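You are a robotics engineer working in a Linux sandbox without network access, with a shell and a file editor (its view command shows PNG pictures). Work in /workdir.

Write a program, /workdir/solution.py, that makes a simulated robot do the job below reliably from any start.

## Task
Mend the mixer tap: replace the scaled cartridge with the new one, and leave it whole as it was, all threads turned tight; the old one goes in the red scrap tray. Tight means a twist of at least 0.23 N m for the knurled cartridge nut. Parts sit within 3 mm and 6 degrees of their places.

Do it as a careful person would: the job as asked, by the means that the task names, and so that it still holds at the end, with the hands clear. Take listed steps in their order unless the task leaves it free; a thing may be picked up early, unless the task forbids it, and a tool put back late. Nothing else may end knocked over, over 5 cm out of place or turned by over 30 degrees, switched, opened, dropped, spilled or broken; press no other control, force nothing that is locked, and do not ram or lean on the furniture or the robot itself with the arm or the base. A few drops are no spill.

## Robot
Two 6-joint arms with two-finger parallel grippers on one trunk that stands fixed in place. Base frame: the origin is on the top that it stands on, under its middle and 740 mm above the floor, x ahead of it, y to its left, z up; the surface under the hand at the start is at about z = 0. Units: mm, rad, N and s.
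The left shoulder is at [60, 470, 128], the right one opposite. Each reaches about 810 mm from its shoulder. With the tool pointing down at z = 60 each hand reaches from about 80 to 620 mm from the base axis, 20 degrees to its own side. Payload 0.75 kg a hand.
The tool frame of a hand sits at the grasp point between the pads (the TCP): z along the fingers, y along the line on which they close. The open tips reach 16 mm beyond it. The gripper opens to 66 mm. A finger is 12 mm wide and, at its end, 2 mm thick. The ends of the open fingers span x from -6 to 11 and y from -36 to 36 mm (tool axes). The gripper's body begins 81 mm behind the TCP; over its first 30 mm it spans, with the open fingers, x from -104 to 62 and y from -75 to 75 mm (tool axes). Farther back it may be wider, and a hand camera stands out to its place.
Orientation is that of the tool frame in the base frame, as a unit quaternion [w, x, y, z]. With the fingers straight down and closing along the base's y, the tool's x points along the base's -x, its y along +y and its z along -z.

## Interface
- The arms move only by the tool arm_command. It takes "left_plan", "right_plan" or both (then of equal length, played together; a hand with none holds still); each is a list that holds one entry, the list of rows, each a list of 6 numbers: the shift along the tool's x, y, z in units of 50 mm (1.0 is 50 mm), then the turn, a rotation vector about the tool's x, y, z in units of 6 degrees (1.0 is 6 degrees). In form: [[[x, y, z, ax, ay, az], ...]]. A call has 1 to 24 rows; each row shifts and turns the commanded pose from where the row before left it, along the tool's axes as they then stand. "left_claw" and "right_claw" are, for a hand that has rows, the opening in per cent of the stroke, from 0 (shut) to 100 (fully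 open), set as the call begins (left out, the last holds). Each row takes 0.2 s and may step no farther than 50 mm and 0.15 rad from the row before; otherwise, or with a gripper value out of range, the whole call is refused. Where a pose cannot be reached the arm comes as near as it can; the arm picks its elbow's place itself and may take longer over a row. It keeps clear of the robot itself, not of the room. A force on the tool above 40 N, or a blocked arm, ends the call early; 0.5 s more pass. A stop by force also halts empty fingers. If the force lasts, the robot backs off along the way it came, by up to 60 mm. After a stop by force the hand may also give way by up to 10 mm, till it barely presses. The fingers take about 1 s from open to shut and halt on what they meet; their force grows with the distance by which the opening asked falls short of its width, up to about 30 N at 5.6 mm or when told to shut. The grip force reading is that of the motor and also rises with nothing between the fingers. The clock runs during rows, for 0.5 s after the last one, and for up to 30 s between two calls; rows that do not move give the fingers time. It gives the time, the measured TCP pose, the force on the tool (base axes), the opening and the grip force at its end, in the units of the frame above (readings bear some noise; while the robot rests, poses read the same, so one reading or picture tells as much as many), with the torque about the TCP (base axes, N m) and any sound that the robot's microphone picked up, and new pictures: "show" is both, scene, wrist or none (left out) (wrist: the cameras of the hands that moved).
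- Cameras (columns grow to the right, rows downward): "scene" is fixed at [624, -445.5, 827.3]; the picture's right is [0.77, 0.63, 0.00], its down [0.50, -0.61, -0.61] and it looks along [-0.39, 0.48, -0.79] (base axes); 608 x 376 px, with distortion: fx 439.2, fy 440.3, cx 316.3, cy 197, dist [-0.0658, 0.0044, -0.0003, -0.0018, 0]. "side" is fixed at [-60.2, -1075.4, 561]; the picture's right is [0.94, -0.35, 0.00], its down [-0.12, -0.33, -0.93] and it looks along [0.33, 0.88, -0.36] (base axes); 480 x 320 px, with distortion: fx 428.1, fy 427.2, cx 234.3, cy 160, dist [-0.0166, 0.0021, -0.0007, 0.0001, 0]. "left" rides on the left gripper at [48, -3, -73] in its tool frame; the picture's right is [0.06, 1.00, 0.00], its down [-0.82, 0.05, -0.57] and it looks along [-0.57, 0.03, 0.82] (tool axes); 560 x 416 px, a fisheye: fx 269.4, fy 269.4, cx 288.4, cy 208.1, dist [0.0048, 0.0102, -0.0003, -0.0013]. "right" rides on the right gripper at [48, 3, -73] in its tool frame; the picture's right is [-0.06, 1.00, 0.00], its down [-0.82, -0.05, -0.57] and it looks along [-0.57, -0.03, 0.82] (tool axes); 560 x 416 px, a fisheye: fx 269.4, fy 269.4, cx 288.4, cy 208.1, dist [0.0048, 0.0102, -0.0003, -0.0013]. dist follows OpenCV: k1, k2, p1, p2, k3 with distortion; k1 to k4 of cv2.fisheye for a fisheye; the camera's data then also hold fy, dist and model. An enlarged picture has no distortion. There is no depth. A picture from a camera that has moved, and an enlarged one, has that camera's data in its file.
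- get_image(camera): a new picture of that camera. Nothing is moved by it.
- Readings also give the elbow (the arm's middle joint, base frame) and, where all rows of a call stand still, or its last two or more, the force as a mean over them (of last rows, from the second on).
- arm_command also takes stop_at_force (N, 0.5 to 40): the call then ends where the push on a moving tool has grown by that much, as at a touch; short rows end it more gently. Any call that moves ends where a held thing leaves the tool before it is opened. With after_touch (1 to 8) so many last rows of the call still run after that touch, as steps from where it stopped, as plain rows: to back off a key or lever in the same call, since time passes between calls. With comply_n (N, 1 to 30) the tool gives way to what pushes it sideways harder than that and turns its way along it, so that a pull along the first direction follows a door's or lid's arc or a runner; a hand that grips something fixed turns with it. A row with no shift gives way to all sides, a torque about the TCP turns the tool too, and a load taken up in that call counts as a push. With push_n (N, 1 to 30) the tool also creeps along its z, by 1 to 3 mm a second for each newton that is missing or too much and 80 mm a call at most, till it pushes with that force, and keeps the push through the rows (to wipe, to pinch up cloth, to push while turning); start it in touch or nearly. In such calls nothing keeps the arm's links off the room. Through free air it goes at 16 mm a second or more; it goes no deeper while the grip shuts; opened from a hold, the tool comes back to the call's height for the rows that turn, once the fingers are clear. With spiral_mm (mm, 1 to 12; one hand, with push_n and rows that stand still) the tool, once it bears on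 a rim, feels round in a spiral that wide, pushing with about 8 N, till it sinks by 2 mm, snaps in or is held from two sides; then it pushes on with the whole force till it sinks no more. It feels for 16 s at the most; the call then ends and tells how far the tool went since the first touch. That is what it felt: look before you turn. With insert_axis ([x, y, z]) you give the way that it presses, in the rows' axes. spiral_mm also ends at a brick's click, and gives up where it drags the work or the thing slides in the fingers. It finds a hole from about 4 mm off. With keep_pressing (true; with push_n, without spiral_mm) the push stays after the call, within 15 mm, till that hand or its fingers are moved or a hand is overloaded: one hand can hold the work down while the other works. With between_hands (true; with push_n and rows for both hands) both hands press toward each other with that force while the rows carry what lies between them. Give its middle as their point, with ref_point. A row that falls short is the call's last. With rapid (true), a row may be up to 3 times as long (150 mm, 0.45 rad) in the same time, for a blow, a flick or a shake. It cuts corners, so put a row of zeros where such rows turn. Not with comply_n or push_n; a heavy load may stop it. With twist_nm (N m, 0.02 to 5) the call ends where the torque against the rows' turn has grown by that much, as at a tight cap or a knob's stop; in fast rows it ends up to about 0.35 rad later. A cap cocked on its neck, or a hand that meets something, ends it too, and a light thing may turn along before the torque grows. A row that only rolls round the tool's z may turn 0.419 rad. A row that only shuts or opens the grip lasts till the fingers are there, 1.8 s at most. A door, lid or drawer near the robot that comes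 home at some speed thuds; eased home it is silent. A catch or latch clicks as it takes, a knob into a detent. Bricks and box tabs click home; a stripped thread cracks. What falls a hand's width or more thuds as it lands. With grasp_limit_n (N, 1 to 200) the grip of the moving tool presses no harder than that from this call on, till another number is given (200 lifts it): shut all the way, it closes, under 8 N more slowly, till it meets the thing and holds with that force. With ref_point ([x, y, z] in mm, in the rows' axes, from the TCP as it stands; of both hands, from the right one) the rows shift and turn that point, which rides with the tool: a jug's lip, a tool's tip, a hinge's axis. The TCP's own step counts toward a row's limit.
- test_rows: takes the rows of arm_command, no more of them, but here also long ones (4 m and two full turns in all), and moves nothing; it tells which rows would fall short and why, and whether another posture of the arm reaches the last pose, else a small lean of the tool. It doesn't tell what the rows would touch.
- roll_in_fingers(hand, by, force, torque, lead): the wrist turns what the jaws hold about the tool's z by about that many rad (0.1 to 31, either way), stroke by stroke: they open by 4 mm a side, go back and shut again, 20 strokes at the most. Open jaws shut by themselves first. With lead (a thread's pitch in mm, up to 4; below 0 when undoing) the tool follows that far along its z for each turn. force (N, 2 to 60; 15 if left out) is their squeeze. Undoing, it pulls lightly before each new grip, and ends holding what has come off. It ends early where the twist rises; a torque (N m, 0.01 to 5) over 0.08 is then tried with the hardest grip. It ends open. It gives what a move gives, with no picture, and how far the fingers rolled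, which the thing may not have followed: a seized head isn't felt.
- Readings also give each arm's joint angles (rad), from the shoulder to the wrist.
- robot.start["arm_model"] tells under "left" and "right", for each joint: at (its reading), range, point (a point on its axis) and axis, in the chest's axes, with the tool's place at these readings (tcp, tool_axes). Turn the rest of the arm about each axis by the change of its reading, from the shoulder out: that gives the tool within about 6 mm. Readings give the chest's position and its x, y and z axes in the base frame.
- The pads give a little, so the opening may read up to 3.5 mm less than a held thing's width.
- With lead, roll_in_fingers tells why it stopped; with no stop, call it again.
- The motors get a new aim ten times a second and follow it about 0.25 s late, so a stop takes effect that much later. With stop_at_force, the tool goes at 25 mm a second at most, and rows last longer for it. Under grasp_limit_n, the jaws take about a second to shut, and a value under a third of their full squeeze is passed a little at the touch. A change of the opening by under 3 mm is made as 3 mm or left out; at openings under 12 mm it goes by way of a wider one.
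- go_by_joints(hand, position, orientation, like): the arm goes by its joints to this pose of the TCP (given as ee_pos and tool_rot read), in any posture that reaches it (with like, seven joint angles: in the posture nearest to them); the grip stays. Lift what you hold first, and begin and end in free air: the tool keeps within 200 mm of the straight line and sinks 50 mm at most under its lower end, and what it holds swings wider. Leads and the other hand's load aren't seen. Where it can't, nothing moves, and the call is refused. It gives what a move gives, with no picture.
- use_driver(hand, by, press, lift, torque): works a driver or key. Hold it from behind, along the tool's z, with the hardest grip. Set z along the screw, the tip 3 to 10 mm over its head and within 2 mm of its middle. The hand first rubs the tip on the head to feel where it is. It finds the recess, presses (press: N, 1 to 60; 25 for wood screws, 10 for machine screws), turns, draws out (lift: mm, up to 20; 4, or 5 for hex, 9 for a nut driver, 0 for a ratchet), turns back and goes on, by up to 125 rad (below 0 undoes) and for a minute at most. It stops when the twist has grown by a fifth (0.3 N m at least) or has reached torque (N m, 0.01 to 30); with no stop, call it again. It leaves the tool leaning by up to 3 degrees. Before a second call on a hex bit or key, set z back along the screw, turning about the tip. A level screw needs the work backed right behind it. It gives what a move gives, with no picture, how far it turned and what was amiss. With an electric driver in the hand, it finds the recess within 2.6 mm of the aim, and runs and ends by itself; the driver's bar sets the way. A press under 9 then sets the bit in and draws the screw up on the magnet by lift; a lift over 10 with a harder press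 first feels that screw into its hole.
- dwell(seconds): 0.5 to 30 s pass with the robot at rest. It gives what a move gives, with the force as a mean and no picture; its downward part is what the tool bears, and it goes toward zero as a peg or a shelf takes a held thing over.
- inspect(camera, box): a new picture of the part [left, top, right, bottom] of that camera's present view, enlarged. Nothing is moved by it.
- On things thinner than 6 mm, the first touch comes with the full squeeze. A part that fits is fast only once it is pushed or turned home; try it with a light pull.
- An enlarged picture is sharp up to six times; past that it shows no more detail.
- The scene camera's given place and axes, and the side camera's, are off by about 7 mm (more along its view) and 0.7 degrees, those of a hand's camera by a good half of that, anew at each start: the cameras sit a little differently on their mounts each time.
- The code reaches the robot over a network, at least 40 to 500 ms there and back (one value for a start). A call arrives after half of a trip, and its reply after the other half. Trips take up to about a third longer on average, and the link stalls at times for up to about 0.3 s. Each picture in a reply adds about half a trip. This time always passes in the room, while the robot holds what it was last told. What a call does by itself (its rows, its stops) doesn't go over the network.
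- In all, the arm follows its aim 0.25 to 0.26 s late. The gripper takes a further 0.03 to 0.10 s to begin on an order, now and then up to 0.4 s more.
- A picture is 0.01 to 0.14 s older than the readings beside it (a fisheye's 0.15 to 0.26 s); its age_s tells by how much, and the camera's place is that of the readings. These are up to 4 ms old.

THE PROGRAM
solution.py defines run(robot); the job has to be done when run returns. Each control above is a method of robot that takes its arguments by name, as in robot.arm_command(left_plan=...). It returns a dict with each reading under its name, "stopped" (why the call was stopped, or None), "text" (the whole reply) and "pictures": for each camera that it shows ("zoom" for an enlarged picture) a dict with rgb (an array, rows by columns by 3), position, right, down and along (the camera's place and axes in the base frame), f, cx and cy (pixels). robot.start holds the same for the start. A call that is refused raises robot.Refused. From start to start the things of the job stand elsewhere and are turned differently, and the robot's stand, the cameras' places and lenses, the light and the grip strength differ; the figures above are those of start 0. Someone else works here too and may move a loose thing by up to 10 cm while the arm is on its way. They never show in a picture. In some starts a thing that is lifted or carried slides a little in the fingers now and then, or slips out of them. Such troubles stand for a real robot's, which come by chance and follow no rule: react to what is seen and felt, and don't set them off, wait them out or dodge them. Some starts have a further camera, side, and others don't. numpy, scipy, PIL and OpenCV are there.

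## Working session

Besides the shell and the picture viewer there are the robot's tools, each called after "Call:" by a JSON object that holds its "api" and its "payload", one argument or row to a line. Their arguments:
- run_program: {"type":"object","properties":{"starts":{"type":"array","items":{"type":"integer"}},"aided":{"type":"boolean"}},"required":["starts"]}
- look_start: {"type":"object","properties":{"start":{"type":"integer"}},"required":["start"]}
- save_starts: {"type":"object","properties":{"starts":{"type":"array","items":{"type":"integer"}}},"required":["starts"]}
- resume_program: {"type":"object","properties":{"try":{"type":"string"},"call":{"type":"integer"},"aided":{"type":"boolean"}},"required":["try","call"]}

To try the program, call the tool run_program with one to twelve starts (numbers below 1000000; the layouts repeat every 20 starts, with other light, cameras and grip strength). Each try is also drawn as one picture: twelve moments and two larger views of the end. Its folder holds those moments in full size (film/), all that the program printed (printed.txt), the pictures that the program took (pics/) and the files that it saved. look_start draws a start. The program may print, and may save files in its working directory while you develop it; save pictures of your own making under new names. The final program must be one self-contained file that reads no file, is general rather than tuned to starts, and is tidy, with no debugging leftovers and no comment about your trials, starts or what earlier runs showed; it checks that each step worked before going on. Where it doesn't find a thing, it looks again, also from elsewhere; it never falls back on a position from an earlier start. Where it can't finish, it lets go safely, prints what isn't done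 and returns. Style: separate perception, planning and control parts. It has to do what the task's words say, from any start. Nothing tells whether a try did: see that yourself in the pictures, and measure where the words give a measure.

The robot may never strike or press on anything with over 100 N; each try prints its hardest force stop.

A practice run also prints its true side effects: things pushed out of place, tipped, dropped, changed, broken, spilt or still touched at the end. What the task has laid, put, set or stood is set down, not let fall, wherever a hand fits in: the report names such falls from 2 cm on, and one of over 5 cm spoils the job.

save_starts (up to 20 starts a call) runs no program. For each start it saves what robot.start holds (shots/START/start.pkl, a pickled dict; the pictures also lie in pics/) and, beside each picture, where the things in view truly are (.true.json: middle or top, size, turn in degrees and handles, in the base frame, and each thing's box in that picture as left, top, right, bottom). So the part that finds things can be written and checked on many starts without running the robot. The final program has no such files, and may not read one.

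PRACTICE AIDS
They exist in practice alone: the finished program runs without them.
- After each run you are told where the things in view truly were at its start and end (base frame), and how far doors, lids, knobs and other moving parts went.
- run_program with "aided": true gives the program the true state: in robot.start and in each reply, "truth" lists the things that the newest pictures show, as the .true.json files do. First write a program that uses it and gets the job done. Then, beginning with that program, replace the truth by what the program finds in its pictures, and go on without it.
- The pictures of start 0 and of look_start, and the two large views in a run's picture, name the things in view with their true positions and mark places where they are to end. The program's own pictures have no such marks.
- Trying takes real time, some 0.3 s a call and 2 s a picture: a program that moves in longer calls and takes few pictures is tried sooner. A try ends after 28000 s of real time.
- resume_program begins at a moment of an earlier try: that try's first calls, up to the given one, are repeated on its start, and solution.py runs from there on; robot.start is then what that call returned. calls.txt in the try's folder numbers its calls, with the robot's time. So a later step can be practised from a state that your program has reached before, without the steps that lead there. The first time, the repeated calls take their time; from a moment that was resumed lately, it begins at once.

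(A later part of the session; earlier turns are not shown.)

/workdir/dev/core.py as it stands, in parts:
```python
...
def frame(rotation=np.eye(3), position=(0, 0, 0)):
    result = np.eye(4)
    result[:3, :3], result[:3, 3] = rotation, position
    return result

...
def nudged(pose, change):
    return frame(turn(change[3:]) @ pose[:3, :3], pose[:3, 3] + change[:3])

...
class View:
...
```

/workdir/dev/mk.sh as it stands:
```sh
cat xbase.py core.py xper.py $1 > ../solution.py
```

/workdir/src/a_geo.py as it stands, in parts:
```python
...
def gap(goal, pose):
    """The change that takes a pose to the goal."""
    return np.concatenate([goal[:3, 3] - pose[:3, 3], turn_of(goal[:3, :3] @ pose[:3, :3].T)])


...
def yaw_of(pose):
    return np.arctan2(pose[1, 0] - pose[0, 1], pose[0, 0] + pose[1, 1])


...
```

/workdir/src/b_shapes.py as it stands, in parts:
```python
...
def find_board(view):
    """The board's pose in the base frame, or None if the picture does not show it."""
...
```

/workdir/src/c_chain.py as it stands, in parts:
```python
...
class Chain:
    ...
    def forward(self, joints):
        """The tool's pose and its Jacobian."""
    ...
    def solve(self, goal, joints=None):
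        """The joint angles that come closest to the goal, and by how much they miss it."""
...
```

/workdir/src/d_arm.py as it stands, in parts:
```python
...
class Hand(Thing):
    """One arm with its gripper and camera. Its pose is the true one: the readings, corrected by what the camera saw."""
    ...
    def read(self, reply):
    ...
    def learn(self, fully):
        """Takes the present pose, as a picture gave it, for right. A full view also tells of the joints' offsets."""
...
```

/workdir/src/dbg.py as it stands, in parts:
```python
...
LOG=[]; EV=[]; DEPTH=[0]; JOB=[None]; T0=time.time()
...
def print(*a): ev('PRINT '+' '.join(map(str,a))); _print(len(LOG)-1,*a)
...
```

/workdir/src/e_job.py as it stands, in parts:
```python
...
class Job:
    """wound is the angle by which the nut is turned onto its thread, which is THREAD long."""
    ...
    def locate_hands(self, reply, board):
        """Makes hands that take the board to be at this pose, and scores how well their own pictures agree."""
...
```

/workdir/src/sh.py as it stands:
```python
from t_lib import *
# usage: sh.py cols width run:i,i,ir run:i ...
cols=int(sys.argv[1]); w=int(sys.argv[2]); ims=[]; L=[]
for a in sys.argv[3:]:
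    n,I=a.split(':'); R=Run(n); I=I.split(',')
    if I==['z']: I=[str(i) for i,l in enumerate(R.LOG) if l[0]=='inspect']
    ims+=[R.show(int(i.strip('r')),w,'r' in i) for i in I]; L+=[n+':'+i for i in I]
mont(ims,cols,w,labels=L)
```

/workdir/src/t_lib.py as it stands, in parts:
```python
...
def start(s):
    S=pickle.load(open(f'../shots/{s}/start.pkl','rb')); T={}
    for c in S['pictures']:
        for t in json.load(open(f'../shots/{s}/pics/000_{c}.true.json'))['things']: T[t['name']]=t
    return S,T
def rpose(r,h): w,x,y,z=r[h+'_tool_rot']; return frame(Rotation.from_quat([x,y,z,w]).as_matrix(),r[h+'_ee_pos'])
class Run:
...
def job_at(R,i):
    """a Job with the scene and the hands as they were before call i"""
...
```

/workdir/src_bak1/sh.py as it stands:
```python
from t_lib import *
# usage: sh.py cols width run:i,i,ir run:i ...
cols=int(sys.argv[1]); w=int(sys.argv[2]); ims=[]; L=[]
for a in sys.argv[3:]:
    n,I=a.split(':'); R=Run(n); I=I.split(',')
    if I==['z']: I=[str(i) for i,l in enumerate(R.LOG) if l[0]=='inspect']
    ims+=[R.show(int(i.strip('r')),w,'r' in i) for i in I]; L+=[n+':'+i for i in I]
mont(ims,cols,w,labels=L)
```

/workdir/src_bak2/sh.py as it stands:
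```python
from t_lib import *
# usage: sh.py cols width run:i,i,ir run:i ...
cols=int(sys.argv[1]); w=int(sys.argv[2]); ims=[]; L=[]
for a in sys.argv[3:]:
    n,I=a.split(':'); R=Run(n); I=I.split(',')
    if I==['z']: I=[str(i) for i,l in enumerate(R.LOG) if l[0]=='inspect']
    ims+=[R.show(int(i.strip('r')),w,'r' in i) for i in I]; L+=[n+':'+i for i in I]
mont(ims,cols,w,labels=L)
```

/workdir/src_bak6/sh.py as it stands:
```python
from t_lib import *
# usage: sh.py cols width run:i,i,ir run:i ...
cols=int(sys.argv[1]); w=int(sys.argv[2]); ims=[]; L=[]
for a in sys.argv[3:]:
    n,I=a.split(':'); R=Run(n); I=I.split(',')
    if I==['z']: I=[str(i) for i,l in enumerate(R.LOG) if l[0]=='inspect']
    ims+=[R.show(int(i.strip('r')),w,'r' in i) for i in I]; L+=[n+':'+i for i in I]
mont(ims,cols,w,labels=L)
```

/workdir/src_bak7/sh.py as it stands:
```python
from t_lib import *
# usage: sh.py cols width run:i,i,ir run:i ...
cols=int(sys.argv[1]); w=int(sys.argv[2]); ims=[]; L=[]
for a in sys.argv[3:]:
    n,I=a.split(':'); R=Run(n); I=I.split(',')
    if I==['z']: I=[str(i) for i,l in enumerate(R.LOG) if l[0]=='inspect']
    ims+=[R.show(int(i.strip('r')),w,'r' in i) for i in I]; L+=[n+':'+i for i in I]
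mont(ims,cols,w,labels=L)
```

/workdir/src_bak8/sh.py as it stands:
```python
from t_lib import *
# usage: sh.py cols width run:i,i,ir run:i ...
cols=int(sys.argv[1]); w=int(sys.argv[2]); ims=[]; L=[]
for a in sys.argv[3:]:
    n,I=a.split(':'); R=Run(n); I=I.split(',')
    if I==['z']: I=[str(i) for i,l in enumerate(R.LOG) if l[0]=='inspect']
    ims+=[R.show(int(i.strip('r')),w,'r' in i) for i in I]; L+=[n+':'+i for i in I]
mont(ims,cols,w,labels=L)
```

```bash
cd /workdir/src; cp ../final_v8.py ../solution.py; tr -s ' ' < ../runs/062_start178/trace.txt | awk '$1<=45' | grep -Ev "measure [a-z ]* 0\.[0-3]" | cut -c1-150 | head -90
```

```text
0 survey()
0 locate W b 0.99/76 t 0.00/0 d[ 3.7 2.1 -1.1 1.1 -0. 0.6] tap [0. 0.] 0.0
0 locate W b 0.99/76 t 0.00/0 d[ 0.1 0. -0. 0. 0. -0. ] tap [0. 0.] 0.0
0 locate W b 0.99/145 t 0.89/197 d[ 8.9 -3.2 0. -0.8 0.6 -0.9] tap [1.1 0.1] -0.1
0 locate W b 0.99/145 t 0.88/195 d[ 0. 0. -0. -0. 0. -0.] tap [1.2 0.1] -0.1
0 locate W b 0.91/67 t 0.00/0 d[ 6.9 -0.4 1.1 0.5 -0.5 -0.5] tap [0. 0.] 0.0
0 locate W b 0.91/67 t 0.00/0 d[ 0.2 -0. 0. 0. 0. 0. ] tap [0. 0.] 0.0
0 locate W b 0.99/145 t 0.89/197 d[-0.7 9.2 0. -1.9 -0.5 -1.7] tap [1.1 0. ] -0.1
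0 locate W b 0.99/145 t 0.88/195 d[ 0. 0. 0. -0. 0. -0.] tap [1.2 0.1] -0.1
0 locate W b 0.81/89 t 0.00/0 d[ 2.8 -1.4 0.5 -0.7 -1.1 0.2] tap [0. 0.] 0.0
0 locate W b 0.82/90 t 0.00/0 d[ 0. -0.1 0. -0. 0. 0. ] tap [0. 0.] 0.0
0 locate W b 0.94/136 t 0.44/100 d[ 13.7 5.4 -10. -0.3 1.8 -1. ] tap [-1.3 -0.1] 0.4
0 locate W b 0.94/136 t 0.43/100 d[ 0.3 -0.1 0.1 0. 0.1 0. ] tap [-1.3 -0.1] 0.4
0 locate W b 0.99/74 t 0.00/0 d[-4.2 1. -0.3 0.7 -0.5 1.4] tap [0. 0.] 0.0
0 locate W b 0.99/74 t 0.00/0 d[-0.1 -0. 0. -0. -0. 0. ] tap [0. 0.] 0.0
0 locate W b 0.99/145 t 0.89/197 d[ 0.1 -2.4 0.1 -0.8 -0.5 -0.2] tap [1.1 0.1] -0.1
0 locate W b 0.99/145 t 0.88/195 d[ 0. 0. -0. -0. 0. -0.] tap [1.2 0.1] -0.1
0 seek(left hand,scrap tray)
2 locate W b 0.99/74 t 0.00/0 d[-0.3 -0. 0. -0. -0. -0. ] tap [0. 0.] 0.0
2 seek(right hand,scrap tray)
4 locate W b 0.99/145 t 0.88/195 d[-0.2 -0.2 -0. -0. -0.1 0. ] tap [ 1.1 -0.1] -0.1
6 travel(right hand,[ -0. -0. 200.],66) miss [1.1 0.6 3.1 0.8 0. 0.2] q [1.23 0.44 1.05 0.01 1.66 0.09]
6 seek(right hand,scrap tray)
8 locate W b 1.00/128 t 0.85/170 d[ 2.1 1.8 0.3 -0.1 -0.2 0.2] tap [-0.1 -0.7] 0.5
9 travel(right hand,[ -60. -100. 200.],66) miss [-1.9 0.4 -0.8 -0.5 0.1 -0.1] q [1.29 0.01 1.65 0.02 1.47 0.08]
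9 seek(right hand,scrap tray)
11 locate W b 0.99/163 t 0.67/148 d[-1.3 0.4 -0.2 -0.1 0. -0. ] tap [-0.1 -0.5] -0.1
12 measure scrap tray 0.76 [ -64.7 -205.1 9. ] y0 t0.0 d[0.3 0.9 0. 0. 0. 0.1]
12 measure scrap tray 0.69 [ -77.7 -192.2 9. ] y90 t0.0 d[-0.7 -0.2 0. 0. 0. -1.6]
12 measure scrap tray 0.69 [ -77.8 -192.1 9. ] y-90 t0.0 d[-0.8 -0.1 0. 0. 0. 1.7]
12 recognise(camera,scrap tray) [ -39. -168. 25.] True
12 seek(right hand,new cartridge)
14 locate W b 1.00/164 t 0.68/151 d[-0.1 0.1 -0.1 0. -0. 0. ] tap [-0.2 -0.4] 0.0
15 measure new cartridge 0.98 [-49.6 116.3 9. ] y-12 t0.0 d[ 0.4 0.3 0. 0. 0. -0.3]
15 measure new cartridge 0.98 [-49.6 116.3 9. ] y-4 t0.0 d[ 0.4 0.3 0. 0. 0. -3.7]
15 measure new cartridge 0.97 [-49.6 116.3 9. ] y-5 t0.0 d[0.4 0.3 0. 0. 0. 0.9]
15 measure new cartridge 0.44 [ -1.8 150.9 21.5] y-166 t90.0 d[0. 0. 0. 0. 0. 0.]
15 recognise(camera,new cartridge) [-54. 114. 25.] True
15 move(lever)
15 pick(lever)
15 approach(left hand,lever,w39 z[ 0.2 -0.1 -1. ])
18 travel(left hand,[ 0.5 -0.7 208. ],64) miss [-0.9 -0.6 1.8 -0.4 0.7 -0.2] q [ 1.34 0.53 0.89 -0.29 1.53 0.86]
21 locate W b 0.27/47 t 0.13/45 d[-0.8 0.6 0.8 -0.7 0.7 -0.6] tap [-0.9 -0.8] 0.5
21 locate W b 1.00/107 t 0.27/37 d[15.1 -1.7 12.7 2.3 4. 0.6] tap [-0.1 -1. ] 0.2
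21 locate W b 1.00/106 t 0.24/33 d[ 0.7 0.8 -0.8 -0.2 0. -0.1] tap [ 1. -1.] 1.1
21 follow_tap(camera)
21 measure tap 0.49 [ 1. 11. 0.] y1 t0.0 d[0. 0. 0. 0. 0. 0.]
21 measure tap 0.40 [28.5 8.1 0. ] y-5 t0.0 d[0. 0. 0. 0. 0. 0.]
21 = [ 1. -1. 0.] y1 t0.0
21 PRINT Trouble: the lever is not where it was
21 recover()
22 set_fingers(66) -> 66.0 at [ 16.9 -1.4 219.3]
22 seek_on_tap(left hand,lever)
23 travel(left hand,[ 1. -1. 215.]) miss [-0.3 2.3 1.2 -0.4 0.2 -0.2] q [ 1.29 0.4 1.13 -0.07 1.26 0.06]
26 locate W b 0.72/151 t 0.32/96 d[-0.2 -0.8 -2.1 -0.2 -0.6 -0.8] tap [ 0.9 -0.9] 1.3
26 follow_tap(camera)
26 = [ 0.9 -0.9 0. ] y1 t0.0
26 measure lever 0.46 [ 0.9 -0.9 152. ] y1 t16.2 d[0. 0. 0. 0. 0. 0.]
26 measure lever 0.54 [ 0.5 7.7 142.2] y1 t7.0 d[-0.1 8.5 -9.8 4.7 -2. 0. ]
26 measure lever 0.46 [ 0.9 -0.9 152. ] y1 t16.2 d[0. 0. 0. 0. 0. 0.]
26 measure lever 0.40 [ 0.9 -0.9 152. ] y1 t11.5 d[0. 0. 0. 0. 0. 0.]
26 move(lever)
26 pick(lever)
26 approach(left hand,lever,w39 z[ 0. 0. -1.])
27 travel(left hand,[ 2.7 10.3 204.7],64) miss [ 0.8 -0.9 -0.4 0. -0.1 0.7] q [ 1.28 0.52 0.92 -0.05 1.58 1.33]
30 locate W b 0.95/127 t 0.29/90 d[-2.7 -2. -3.5 -0. -0.6 0. ] tap [-1.5 -1.8] -0.5
30 follow_tap(camera)
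30 measure tap 0.63 [-0.3 6.6 0. ] y-1 t0.0 d[ 1.2 0.4 0. 0. 0. -0.4]
30 = [-0.3 6.6 0. ] y-1 t0.0
30 locate W b 0.99/132 t 0.79/260 d[ 2. -2.4 0.3 0.2 0.5 0.2] tap [-0.7 5.2] -0.2
30 PRINT Trouble: the lever is not where it was
30 recover()
31 set_fingers(66) -> 66.0 at [ 2.2 6.4 202.5]
31 seek_on_tap(left hand,lever)
32 travel(left hand,[ -0.7 5.2 215. ]) miss [-1.5 0.9 0.8 0.3 0.1 -0.6] q [ 1.28 0.34 1.2 -0.06 1.24 0.06]
35 locate W b 0.83/182 t 0.80/222 d[ 2.1 -5.8 2.1 0.6 0.4 0.3] tap [0.2 2.3] -0.1
35 measure lever 0.49 [ 0.2 2.3 152. ] y-0 t16.2 d[0. 0. 0. 0. 0. 0.]
35 measure lever 0.77 [ 0.4 2.2 145.5] y0 t0.5 d[ 0.1 -0.2 -6.5 11. -0.1 0.7]
35 measure lever 0.77 [ 0.2 2.4 145.7] y0 t0.2 d[-0. 0. -6.3 -0.2 0.1 0.5]
35 measure lever 0.43 [ 0.2 2.3 152. ] y-0 t11.5 d[0. 0. 0. 0. 0. 0.]
35 measure lever 0.45 [ 0.2 2.3 152. ] y-0 t16.2 d[0. 0. 0. 0. 0. 0.]
35 measure lever 0.52 [ 0.4 4.5 146.8] y-6 t9.0 d[ 0.2 2.2 -5.2 -2.5 1.3 -5.6]
35 measure lever 0.43 [ 0.2 2.3 152. ] y-0 t16.2 d[0. 0. 0. 0. 0. 0.]
35 move(lever)
35 pick(lever)
35 approach(left hand,lever,w39 z[-0.2 -0.1 -1. ])
37 travel(left hand,[ -0.3 1.8 208.5],64) miss [-0.8 0.3 -0.3 0.1 -0.1 -0.2] q [ 1.19 0.59 0.81 0.19 1.7 -1.37]
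40 locate W b 0.99/189 t 0.81/452 d[ 0.1 -1.3 -2.4 0.3 0. -0.1] tap [0.3 0.5] 0.1
40 measure lever 0.86 [ 0.1 0.3 145.2] y0 t0.2 d[-0.3 0. -0.3 0.3 0.3 -0.2]
42 creep [ -0.5 -0. 186.2] True: 1.2/20/0.3 1.6/4/0.7 0.6/-3/1.4
```

```bash
cd /workdir/src; cat > t32.py <<'E'
from t_lib import *
class Robot: pass
S,T=start(int(sys.argv[1])); tap=np.array(T['grey work board']['centre'])+[10,0,-11]
r=Robot(); r.start=S; j=Job(r)
for c,p in S['pictures'].items():
    b=find_board(View(p))
    if b is None: print(c,None); continue
    sc,H=j.locate_hands(S,b)
    print(c,'board err',b[:3,3]-tap,'%.1f'%(57*yaw_of(b)),'score %.0f'%sc,[gap(h.pose,frame(position=-tap)@rpose(S,h.side))*[1,1,1,57,57,57] for h in H])
E
python3 t32.py 178
```

```text
scene board err [ 6.76 -2.5   0.  ] -0.3 score 360 [array([-5.47,  5.5 , -1.07, -5.72, -0.01, -2.54]), array([ 2.91, -0.23,  0.04, -0.78, -0.45,  4.57])]
right board err [ 8.98 16.66  0.  ] -4.5 score 341 [array([-40.13,  -5.21,   1.11,  -4.33,  -7.05,  -2.81]), array([ 2.92, -0.24,  0.03, -0.78, -0.45,  4.57])]
left board err [23.47 21.26  0.  ] 2.5 score 242 [array([ -0.2 , -29.94,   0.58, -12.14,   0.92,  -2.43]), array([-16.83, -18.89,  -9.89,   1.06,  -4.9 ,   5.07])]
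side board err [-3.81 -2.86  0.  ] 0.4 score 387 [array([ 3.05,  2.55, -0.33, -5.02,  1.74, -2.47]), array([ 2.92, -0.22,  0.04, -0.78, -0.45,  4.57])]
```

```bash
cd /workdir/src; python3 sh.py 3 520 62_178:2,20,25,29,34,39
```

```text
(no output)
```

View /workdir/v/a.png

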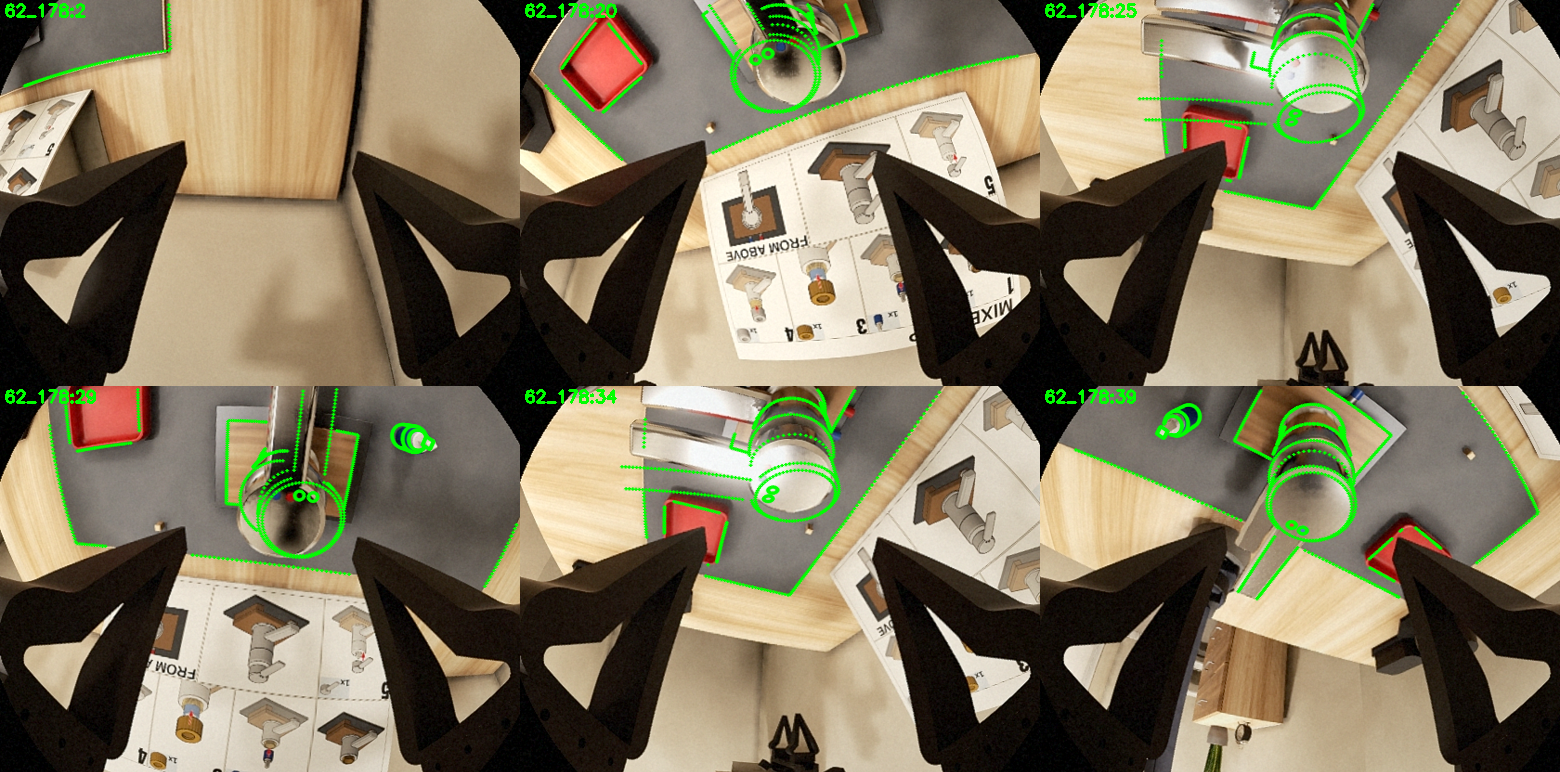

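```bash
cd /workdir/src; cat > t33.py <<'E'
# true hand errors early in a run, judged by the calibration from all later good views: t33.py run_start [last call]
from t_lib import *
import re
def calib(R,side,first=40):
    J=job_at(R,10); H=J.hands[side=='right']; H=Hand(J.robot,side,H.base,J.robot.start); rows=[]
    for i,t,S in R.EV:
        m=re.match(r'locate W b (\S+)/(\d+) t (\S+)/(\d+)',t.strip())
        if m and i>0 and R.LOG[i][1].get('camera')==side:
            r=next(l[2] for l in R.LOG[i::-1] if 'left_ee_pos' in l[2]); rows.append((i,r,S[side+' hand'][0],[float(x) for x in m.groups()]))
    good=0
    for i,r,P,(bs,bc,ts,tc) in rows:
        if i>first and bc>110 and ts>.6 and tc>100: H.read(r); H.pose=P; H.learn(True); good+=1
    H.chain.rest[:]=0
    return H,rows,good
if __name__=='__main__':
    R=Run(sys.argv[1]); last=int(sys.argv[2])
    for side in('left','right'):
        H,rows,good=calib(R,side); print(side,good,'offsets',57.3*H.chain.offsets,'base shift',np.linalg.solve(H.normal,H.evidence)[6:])
        sh=np.r_[np.linalg.solve(H.normal,H.evidence)[6:],0,0,0]
        for i,r,P,f in [(0,R.LOG[0][2],R.LOG[1][3][side+' hand'][0],0)]+rows:
            if i<=last:
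                H.read(r); T=nudged(H.pose,sh); N=H.nominal.forward(H.joints)[0]
                print('  ',i,f,'est-true',gap(P,T)*[1,1,1,57,57,57],'true-read',gap(T,N)*[1,1,1,57,57,57])
E
python3 t33.py 62_178 80
```

```text
left 6 offsets [-1.03 -0.23 -0.48  3.19  1.39 -3.29] base shift [ 3.74  3.82 -0.04]
   0 0 est-true [ 3.55  3.62 -4.5  -1.8   1.25  0.41] true-read [-0.5  -1.07  4.17 -3.18  0.55 -2.9 ]
   2 [0.99, 74.0, 0.0, 0.0] est-true [ 3.21  3.58 -4.47 -1.82  1.23  0.39] true-read [-0.5  -1.07  4.17 -3.18  0.55 -2.9 ]
   21 [0.27, 47.0, 0.13, 45.0] est-true [-16.03  12.42  -7.98  -0.57   3.03  -0.39] true-read [ 1.61  7.84  1.24  0.81  2.88 -2.25]
   21 [1.0, 107.0, 0.27, 37.0] est-true [-0.93 10.74  4.76 -0.5   0.14  0.1 ] true-read [ 1.61  7.84  1.24  0.81  2.88 -2.25]
   21 [1.0, 106.0, 0.24, 33.0] est-true [-0.21 11.53  3.98 -0.67  0.19 -0.01] true-read [ 1.61  7.84  1.24  0.81  2.88 -2.25]
   26 [0.72, 151.0, 0.32, 96.0] est-true [-1.24 12.99  1.39 -0.8  -0.05 -0.25] true-read [ 1.82  6.99  3.1   0.2   2.22 -2.14]
   30 [0.95, 127.0, 0.29, 90.0] est-true [-3.55  9.54 -1.08 -0.77 -0.9  -0.24] true-read [ 0.9   6.97  3.92 -0.11  2.88 -2.62]
   30 [0.99, 132.0, 0.79, 260.0] est-true [-1.54  6.88 -0.45 -0.53 -0.41 -0.11] true-read [ 0.9   6.97  3.92 -0.11  2.88 -2.62]
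   35 [0.83, 182.0, 0.8, 222.0] est-true [0.15 2.67 0.62 0.06 0.14 0.18] true-read [ 1.62  6.85  3.21  0.12  2.19 -2.12]
   40 [0.99, 189.0, 0.81, 452.0] est-true [ 0.32  0.34 -0.49  0.53  0.04  0.14] true-read [ 1.14  6.68  6.77 -1.19  2.7  -3.03]
   58 [0.99, 144.0, 0.0, 0.0] est-true [-1.04  0.52 -2.4   0.68  0.37 -0.2 ] true-read [ 0.76  1.23  6.12 -2.24  2.3  -1.06]
   75 [0.98, 200.0, 0.84, 375.0] est-true [-0.31 -0.2  -0.22  0.17 -0.07  0.2 ] true-read [ 0.96  6.88  4.25 -0.22  2.78 -2.65]
right 17 offsets [ 1.16 -0.56  0.99 -1.34 -0.25 -3.75] base shift [7.48 1.03 0.49]
   0 0 est-true [-0.08 -1.27  0.62  0.16  0.38  0.03] true-read [ 3.    1.05 -0.58 -0.95 -0.82  4.54]
   4 [0.99, 145.0, 0.88, 195.0] est-true [-0.25 -1.47  0.59  0.14  0.33  0.04] true-read [ 3.    1.05 -0.58 -0.95 -0.82  4.54]
   8 [1.0, 128.0, 0.85, 170.0] est-true [-0.32 -0.66  0.23 -0.09  0.2   0.15] true-read [ 1.79 -0.05 -0.   -0.6  -1.17  4.79]
   11 [0.99, 163.0, 0.67, 148.0] est-true [-1.57  0.74  0.96 -0.19  0.23  0.08] true-read [ 3.87 -1.93 -1.23 -0.51 -1.29  5.01]
   14 [1.0, 164.0, 0.68, 151.0] est-true [-1.66  0.89  0.88 -0.16  0.22  0.1 ] true-read [ 3.88 -1.93 -1.23 -0.51 -1.29  5.01]
```

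```bash
cd /workdir; md5sum solution.py final_v8.py; wc -l src/*.py | tail -50; ls runs | tail -8
```

```text
d15fcea82f53a00aed423018bec09b0d  solution.py
d15fcea82f53a00aed423018bec09b0d  final_v8.py
    12 src/rep.py
     8 src/sh.py
     8 src/t1.py
    12 src/t10.py
    13 src/t11.py
     6 src/t12.py
    22 src/t13.py
     9 src/t14.py
    11 src/t15.py
    12 src/t16.py
    26 src/t17.py
    24 src/t18.py
     9 src/t19.py
    15 src/t2.py
     8 src/t20.py
    28 src/t21.py
    25 src/t22.py
    23 src/t23.py
    26 src/t24.py
    25 src/t25.py
    15 src/t26.py
    14 src/t27.py
    16 src/t28.py
    10 src/t29.py
    14 src/t3.py
    29 src/t30.py
    20 src/t31.py
     9 src/t32.py
    23 src/t33.py
    13 src/t4.py
    10 src/t5.py
     9 src/t6.py
    21 src/t7.py
    12 src/t8.py
    36 src/t9.py
    60 src/t_lib.py
     8 src/tr.py
    25 src/x1.py
     8 src/x10.py
    11 src/x11.py
    21 src/x12.py
    11 src/x13.py
    21 src/x2.py
    28 src/x3.py
    14 src/x4.py
    28 src/x5.py
    24 src/x6.py
    27 src/x8.py
    11 src/x9.py
  2615 total
060_start175
060_start176
060_start177
060_start178
060_start179
062_start171
062_start176
062_start178
```

```bash
cd /workdir/src; cat mk.sh; cat a_geo.py b_see.py
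```

```text
cd /workdir/src; cat a_geo.py b_see.py b_shapes.py b_scene.py c_chain.py d_arm.py e_job.py $@ > ../solution.py; python3 -c "import ast;ast.parse(open('../solution.py').read())"
"""Replaces the cartridge of a mixer tap.

The program has four parts: geometry, perception (edge models fitted to the pictures), planning (grips, places
and paths) and control (the arms and the steps of the job). Lengths are in mm and angles in rad. Poses are 4 x 4
matrices in the frame of the work board: its origin is on the table under the tap, x points to the back, z up.
"""

import itertools
from collections import namedtuple

import cv2
import numpy as np
from scipy.spatial.transform import Rotation


class Trouble(Exception):
    """A step did not work, but may be tried again."""


class Fatal(Exception):
    """The job cannot be finished."""


# ----------------------------------------------------------------------------------------------------------------------
# Geometry
# ----------------------------------------------------------------------------------------------------------------------

UP = np.array([0.0, 0.0, 1.0])


def turn(vector):
    vector = np.asarray(vector, float)
    return cv2.Rodrigues(vector)[0] if vector.ndim == 1 else Rotation.from_rotvec(vector).as_matrix()


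def turn_of(matrix):
    return Rotation.from_matrix(matrix).as_rotvec()


def frame(rotation=np.eye(3), position=(0, 0, 0)):
    result = np.zeros(np.shape(position)[:-1] + (4, 4))
    result[..., :3, :3], result[..., :3, 3], result[..., 3, 3] = rotation, position, 1
    return result


def inverse(pose):
    return np.linalg.inv(pose)


def carry(pose, points):
    return np.asarray(points, float) @ pose[:3, :3].T + pose[:3, 3]


def nudged(pose, change):
    """The pose shifted by change[:3] and turned about its own origin by change[3:]; also for many changes at once."""
    return frame(turn(change[..., 3:]) @ pose[:3, :3], pose[:3, 3] + change[..., :3])


def gap(goal, pose):
    """The change that takes a pose to the goal."""
    return np.concatenate([goal[:3, 3] - pose[:3, 3], turn_of(goal[:3, :3] @ pose[:3, :3].T)])


def raised(pose, by):
    return frame(pose[:3, :3], pose[:3, 3] + by * UP)


def upright(position, yaw=0.0):
    return frame(turn(yaw * UP), position)


def yaw_of(pose):
    return np.arctan2(pose[1, 0] - pose[0, 1], pose[0, 0] + pose[1, 1])


def tilt_of(pose):
    return np.arccos(np.clip(pose[2, 2], -1, 1))


def pointing_down(position, heading=0.0, lean=0.0):
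    """A tool pose with the fingers down, leaning toward the heading, which is also the way its camera looks."""
    return frame(turn(heading * UP) @ np.diag([-1.0, 1.0, -1.0]) @ turn([0, -lean, 0]), position)


def unit(vectors):
    vectors = np.asarray(vectors, float)
    return vectors / (np.linalg.norm(vectors, axis=-1, keepdims=True) + 1e-12)


def wrapped(angle, period=2 * np.pi):
    return (angle + period / 2) % period - period / 2


def steps(half_width, pitch):
    return np.arange(-round(half_width / pitch), round(half_width / pitch) + 1) * pitch


def grid(x=0, y=0, z=0, about_x=0, about_y=0, about_z=0):
    """All changes that combine these values."""
    return np.stack(np.meshgrid(x, y, z, about_x, about_y, about_z, indexing="ij"), -1).reshape(-1, 6).astype(float)


# ----------------------------------------------------------------------------------------------------------------------
# Perception: pictures, shapes, and fitting the shapes' edges to the pictures
# ----------------------------------------------------------------------------------------------------------------------

class View:
    """One picture with its lens. Points are given in the camera's frame."""

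    def __init__(self, picture):
        self.rgb = cv2.GaussianBlur(np.asarray(picture["rgb"], np.float32), (0, 0), 0.8)
        axes = np.array([picture["right"], picture["down"], picture["along"]]).T
        self.pose = frame(Rotation.from_matrix(axes).as_matrix(), picture["position"])
        self.focal = np.array([picture["f"], picture.get("fy", picture["f"])])
        self.centre = np.array([picture["cx"], picture["cy"]])
        self.fisheye = picture.get("model") == "fisheye"
        self.dist = np.asarray(picture.get("dist", np.zeros(5)), float)
        self.size = np.array(self.rgb.shape[1::-1])
        self.usable = np.zeros(self.rgb.shape[:2], np.float32)
        self.usable[3:-3, 3:-3] = 1
        if self.fisheye:
            rows, columns = np.indices(self.usable.shape)
            self.usable[np.hypot(columns - self.centre[0], rows - self.centre[1]) > 1.07 * self.focal[0]] = 0

    def project(self, points):
        radius = np.hypot(points[..., 0], points[..., 1]) + 1e-9
        angle = np.arctan2(radius, points[..., 2])
        spread = np.minimum(angle, 1.8) if self.fisheye else np.tan(np.minimum(angle, 1.2))
        k, square = self.dist, spread ** 2
        higher = square ** 3 * (k[2] + k[3] * square) if self.fisheye else 0
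        scale = spread * (1 + square * (k[0] + k[1] * square) + higher) / radius
        return points[..., :2] * scale[..., None] * self.focal + self.centre

    def sample(self, pixels, image=None):
        image = self.rgb if image is None else image
        flat = pixels.reshape(-1, 2).astype(np.float32)
        flat = np.pad(flat, ((0, 1024 - len(flat) % 1024), (0, 0))).reshape(-1, 1024, 2)
        values = cv2.remap(image, flat, None, cv2.INTER_LINEAR).reshape(-1, *image.shape[2:])
        return values[:pixels.size // 2].reshape(*pixels.shape[:-1], *image.shape[2:])

    def shows(self, pixels):
        return self.sample(pixels, self.usable) > 0.99

    def cover(self, outlines, margin):
        """Leaves what lies within the outlines, or within this angle of them, out of all measurements."""
        corners = list(np.round(self.project(outlines)).astype(np.int32))
        cv2.fillPoly(self.usable, corners, 0)
        cv2.polylines(self.usable, corners, True, 0, int(2 * margin * self.focal[0]) + 1)


# How strongly the colours on an edge's inner and outer side speak for it.

def any_step(inner, outer):
    return np.linalg.norm(outer - inner, axis=-1) / 1.7


def dark_inside(inner, outer):
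    return (outer - inner).mean(-1)


def more_of(tint):
    return lambda inner, outer: (inner - outer) @ np.float32(tint)


warm_inside, blue_inside = more_of([1, 0, -1]), more_of([-1, 0, 1])
red_inside, gold_inside = more_of([1, -1.5, 0.5]), more_of([0.3, 0.8, -1.2])


def wood_outside(inner, outer):
    return np.minimum((outer - inner)[..., 1], 3 * warm_inside(outer, inner) + 10)


# An edge is an array of points, each paired with one a little farther on. It runs clockwise round its inner side.

def line(start, end, pitch=1.5):
    start, end = np.asarray(start, float), np.asarray(end, float)
    count = max(2, round(np.linalg.norm(end - start) / pitch))
    points = start + (np.arange(count)[:, None] + 0.5) / count * (end - start)
    return np.stack([points, points + 0.05 * unit(end - start)], 1)


def loop(corners, pitch=1.5):
    return np.concatenate([line(a, b, pitch) for a, b in zip(corners, np.roll(corners, -1, 0))])


def rectangle(x0, x1, y0, y1, z, pitch=1.5):
    return loop([(x0, y0, z), (x0, y1, z), (x1, y1, z), (x1, y0, z)], pitch)


def ring(radius, z, pitch=1.5, x=0.0, y=0.0):
    angles = np.linspace(0, 2 * np.pi, round(2 * np.pi * radius / pitch), endpoint=False)[:, None] - [0, 0.002]
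    return np.stack([x + radius * np.cos(angles), y + radius * np.sin(angles), np.full_like(angles, z)], -1)


def flanks(radius, z0, z1, eye):
    """The two lines along which a cylinder's wall turns away from the eye."""
    bearing, spread = np.arctan2(eye[1], eye[0]), np.arccos(min(1, radius / np.hypot(eye[0], eye[1])))
    right, left = ([radius * np.cos(a), radius * np.sin(a)] for a in (bearing + spread, bearing - spread))
    return np.concatenate([line(right + [z1], right + [z0]), line(left + [z0], left + [z1])])


class Shape:
    """A solid of upright cylinders (radius, z0, z1) and boxes (x0, x1, y0, y1, z0, z1), with the edges to look for.

    Marks count only in a view from above, the underside's edges only in one from the side or from below. The tint
    tells the solid from the board.
    """

    def __init__(self, cylinders=(), boxes=(), edges=(), marks=(), underside=(), walls=(), tint=any_step):
        self.cylinders, self.boxes, self.walls, self.tint = cylinders, boxes, walls, tint
        self.edges, self.marks, self.underside = list(edges), list(marks), [(edge, any_step) for edge in underside]
        solids = np.reshape([*boxes, *((-r, r, -r, r, z0, z1) for r, z0, z1 in cylinders)] or np.zeros(6), (-1, 3, 2))
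        self.middle = (solids.min((0, 2)) + solids.max((0, 2))) / 2

    def edges_from(self, eye):
        elevation = np.arctan2(eye[2] - 20, np.hypot(eye[0], eye[1]))
        edges = self.edges + self.marks * bool(elevation > 0.3) + self.underside * bool(elevation < 0.38)
        edges = [(edge if eye[2] > edge[0, 0, 2] else edge[:, ::-1], test) for edge, test in edges]
        return edges + [(flanks(radius, z0, z1, eye), test) for radius, z0, z1, test in self.walls]

    def hides(self, points, eye, margin):
        """Which points lie behind the solid, grown by the margin, as seen from the eye."""
        way = eye - points
        way[np.abs(way) < 1e-6] = 1e-6
        hidden = np.zeros(len(points), bool)
        for box in self.boxes:
            ends = (np.reshape(box, (3, 2)) + [-margin, margin] - points[..., None]) / way[..., None]
            hidden |= np.maximum(ends.min(2).max(1), 0) < np.minimum(ends.max(2).min(1), 1)
        square = (way[:, :2] ** 2).sum(1)
        nearest = -(way * points)[:, :2].sum(1) / square
        for radius, z0, z1 in self.cylinders:
            inside = (radius + margin) ** 2 - (points[:, :2] ** 2).sum(1)
            half = np.sqrt(np.maximum(nearest ** 2 + inside / square, 0))
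            ends = np.sort((np.array([z0 - margin, z1 + margin]) - points[:, 2:]) / way[:, 2:])
            enters, leaves = np.maximum(nearest - half, ends[:, 0]), np.minimum(nearest + half, ends[:, 1])
            hidden |= enters.clip(0) < leaves.clip(None, 1)
        return hidden

    def distance(self, points):
        """How far each point is from the solid."""
        flat = np.c_[np.hypot(points[:, 0], points[:, 1]), points[:, 2]]
        outside = [flat - flat.clip([0, z0], [radius, z1]) for radius, z0, z1 in self.cylinders]
        outside += [points - points.clip(box[::2], box[1::2]) for box in self.boxes]
        return np.sqrt(np.min([(way ** 2).sum(1) for way in outside], 0))


class Thing:
    """A shape at a pose in its parent's frame, or in the board's. It looks alike in sides positions about its axis."""

    def __init__(self, name, shape, pose=np.eye(4), parent=None, sides=1):
        self.name, self.shape, self.pose, self.parent, self.sides = name, shape, pose, parent, sides

    @property
    def placed(self):
        return self.pose if self.parent is None else self.parent.placed @ self.pose

    def attach(self, parent):
        """Hands the thing over to another parent, where it now is."""
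        self.pose, self.parent = self.placed if parent is None else inverse(parent.placed) @ self.placed, parent


def visible_edges(thing, camera, things):
    """The thing's edges, in its own frame, without the stretches that are hidden from the camera."""
    eye, placed = camera.placed[:3, 3], thing.placed
    edges = thing.shape.edges_from(carry(inverse(placed), eye))
    points = carry(placed, np.concatenate([edge[:, 0] for edge, _ in edges]))
    seen = np.ones(len(points), bool)
    for other in things:
        inward = inverse(other.placed)
        margin = -0.25 if other is thing or other is thing.parent else 0.0 if other.parent is thing else 1.0
        seen &= ~other.shape.hides(carry(inward, points), carry(inward, eye), margin)
    parts = np.split(seen, np.cumsum([len(edge) for edge, _ in edges])[:-1])
    return [(edge[part], test) for (edge, test), part in zip(edges, parts) if part.any()]


def across_and_along(pixels):
    along = unit(pixels[..., 1, :] - pixels[..., 0, :])
    return along[..., ::-1] * [1, -1], along


def search(camera, view, target, things, mover, changes, reach, most=70):
    """Makes that one of the changes to the mover's pose with which the target's edges stand out most; gives its score.

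    The reach is the angle from an edge at which the colours on its two sides are compared.
    """
    start, edges, width = mover.pose, visible_edges(target, camera, things), max(1.5, reach * view.focal[0])
    relative = inverse(camera.placed) @ target.placed
    mover.pose = nudged(start, changes)
    relatives = (inverse(camera.placed) @ target.placed).astype(np.float32)
    stride, scores = 1 + sum(len(edge) for edge, _ in edges) // most, np.zeros(len(changes))
    for edge, test in edges:
        across = width * across_and_along(view.project(carry(relative, edge[::stride])))[0]
        points = np.float32(edge[::stride, 0]) @ relatives[:, :3, :3].swapaxes(1, 2) + relatives[:, None, :3, 3]
        pixels = view.project(points)
        strength = test(view.sample(pixels - across), view.sample(pixels + across))
        scores += stride * ((strength / (np.abs(strength) + 25) - 0.2) * view.shows(pixels)).sum(1)
    mover.pose = mover.pose[scores.argmax()]
    return scores.max()


def find_steps(view, pixels, reach, test):
    """The three clearest steps across each point of a projected edge: where they lie, and how far to trust them."""
    across, along = across_and_along(pixels)
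    offsets = np.arange(-reach - 2, reach + 2.01, 0.5)
    track = pixels[:, :1] + offsets[:, None] * across[:, None]
    colours = sum(view.sample(track + side * along[:, None]) for side in (-1.5, 0, 1.5)) / 3
    strength = np.where(view.shows(track[:, 2:-2]), test(colours[:, :-4], colours[:, 4:]), np.inf)
    low, middle, high = (part.clip(None, 1e4) for part in (strength[:, :-2], strength[:, 1:-1], strength[:, 2:]))
    peaks = np.where((middle > low) & (middle >= high) & (middle > 4) & (middle < 1e4), middle, 0)
    exact = offsets[3:-3] + 0.25 * (high - low) / np.maximum(2 * middle - low - high, 1e-6)
    best = np.argsort(-peaks, 1)[:, :3]
    peaks = np.take_along_axis(peaks, best, 1)
    places = (pixels[:, 0] * across).sum(1)[:, None] + np.take_along_axis(exact, best, 1)
    return across, places, peaks / (peaks + 12) * np.sqrt(peaks / (peaks[:, :1] + 1e-6))


def fit(camera, views, targets, things, spreads, reaches):
    """Adjusts the poses of the things in spreads, by about that much, till the targets' edges meet the pictures.

    The reaches are the angles over which steps are sought, round by round. Gives for each target the share
    of its visible edges that was found and the number of points in that share.
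    """
    movers, first = list(spreads), [thing.pose for thing in spreads]
    spread = np.concatenate([spreads[thing] for thing in movers])
    basis = np.diag(spread)[spread > 0]
    state, found = np.zeros(len(basis)), {target: (0.0, 0) for target in targets}

    def apply(values):
        for thing, pose, change in zip(movers, first, (values @ basis).reshape(-1, 6)):
            thing.pose = nudged(pose, change)

    for reach in reaches:
        groups = []
        for target in targets:
            edges, relative = visible_edges(target, camera, things), inverse(camera.placed) @ target.placed
            for view in views:
                marks = []
                for edge, test in edges:
                    pixels = view.project(carry(relative, edge))
                    shown = view.shows(pixels[:, 0])
                    if shown.any():
                        clearest = find_steps(view, pixels[shown], max(2.5, reach * view.focal[0]), test)
                        marks.append((edge[shown, 0], *clearest))
                if marks:
                    groups.append((target, view, *map(np.concatenate, zip(*marks))))
        if not groups:
            break

        def predicted(values):
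            apply(values)
            inward = inverse(camera.placed)
            return np.concatenate([(view.project(carry(inward @ target.placed, points)) * across).sum(1)
                                   for target, view, points, across, _, _ in groups])

        places, trust = (np.concatenate([group[i] for group in groups]) for i in (4, 5))
        focal = np.concatenate([np.full(len(group[2]), group[1].focal[0]) for group in groups])
        finest = np.maximum(0.5, 0.0012 * focal)
        base, origin, rows = predicted(state), state, np.arange(len(places))
        slope = np.stack([(predicted(state + 1e-3 * step) - base) * 1e3 for step in np.eye(len(state))], 1)
        for share in np.geomspace(1 / 2, 1 / 6, 6):
            width = np.maximum(share * reach * focal, finest)
            misses = (places - (base + slope @ (state - origin))[:, None]) / width[:, None]
            weights = trust / (1 + misses ** 2) ** 2
            choice, scaled = weights.argmax(1), slope / width[:, None]
            miss, weight = misses[rows, choice], 0.3 * weights[rows, choice]
            stiffness = scaled.T @ (scaled * weight[:, None]) + np.eye(len(state))
            state = state + np.linalg.solve(stiffness, scaled.T @ (weight * miss) - state)
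        apply(state)
        met = (np.abs(miss * width) < 2 * finest) & (weight > 0)
        owner = np.concatenate([np.full(len(group[2]), targets.index(group[0])) for group in groups])
        found.update({targets[i]: (met[owner == i].mean(), met[owner == i].sum()) for i in set(owner)})
    return found
```

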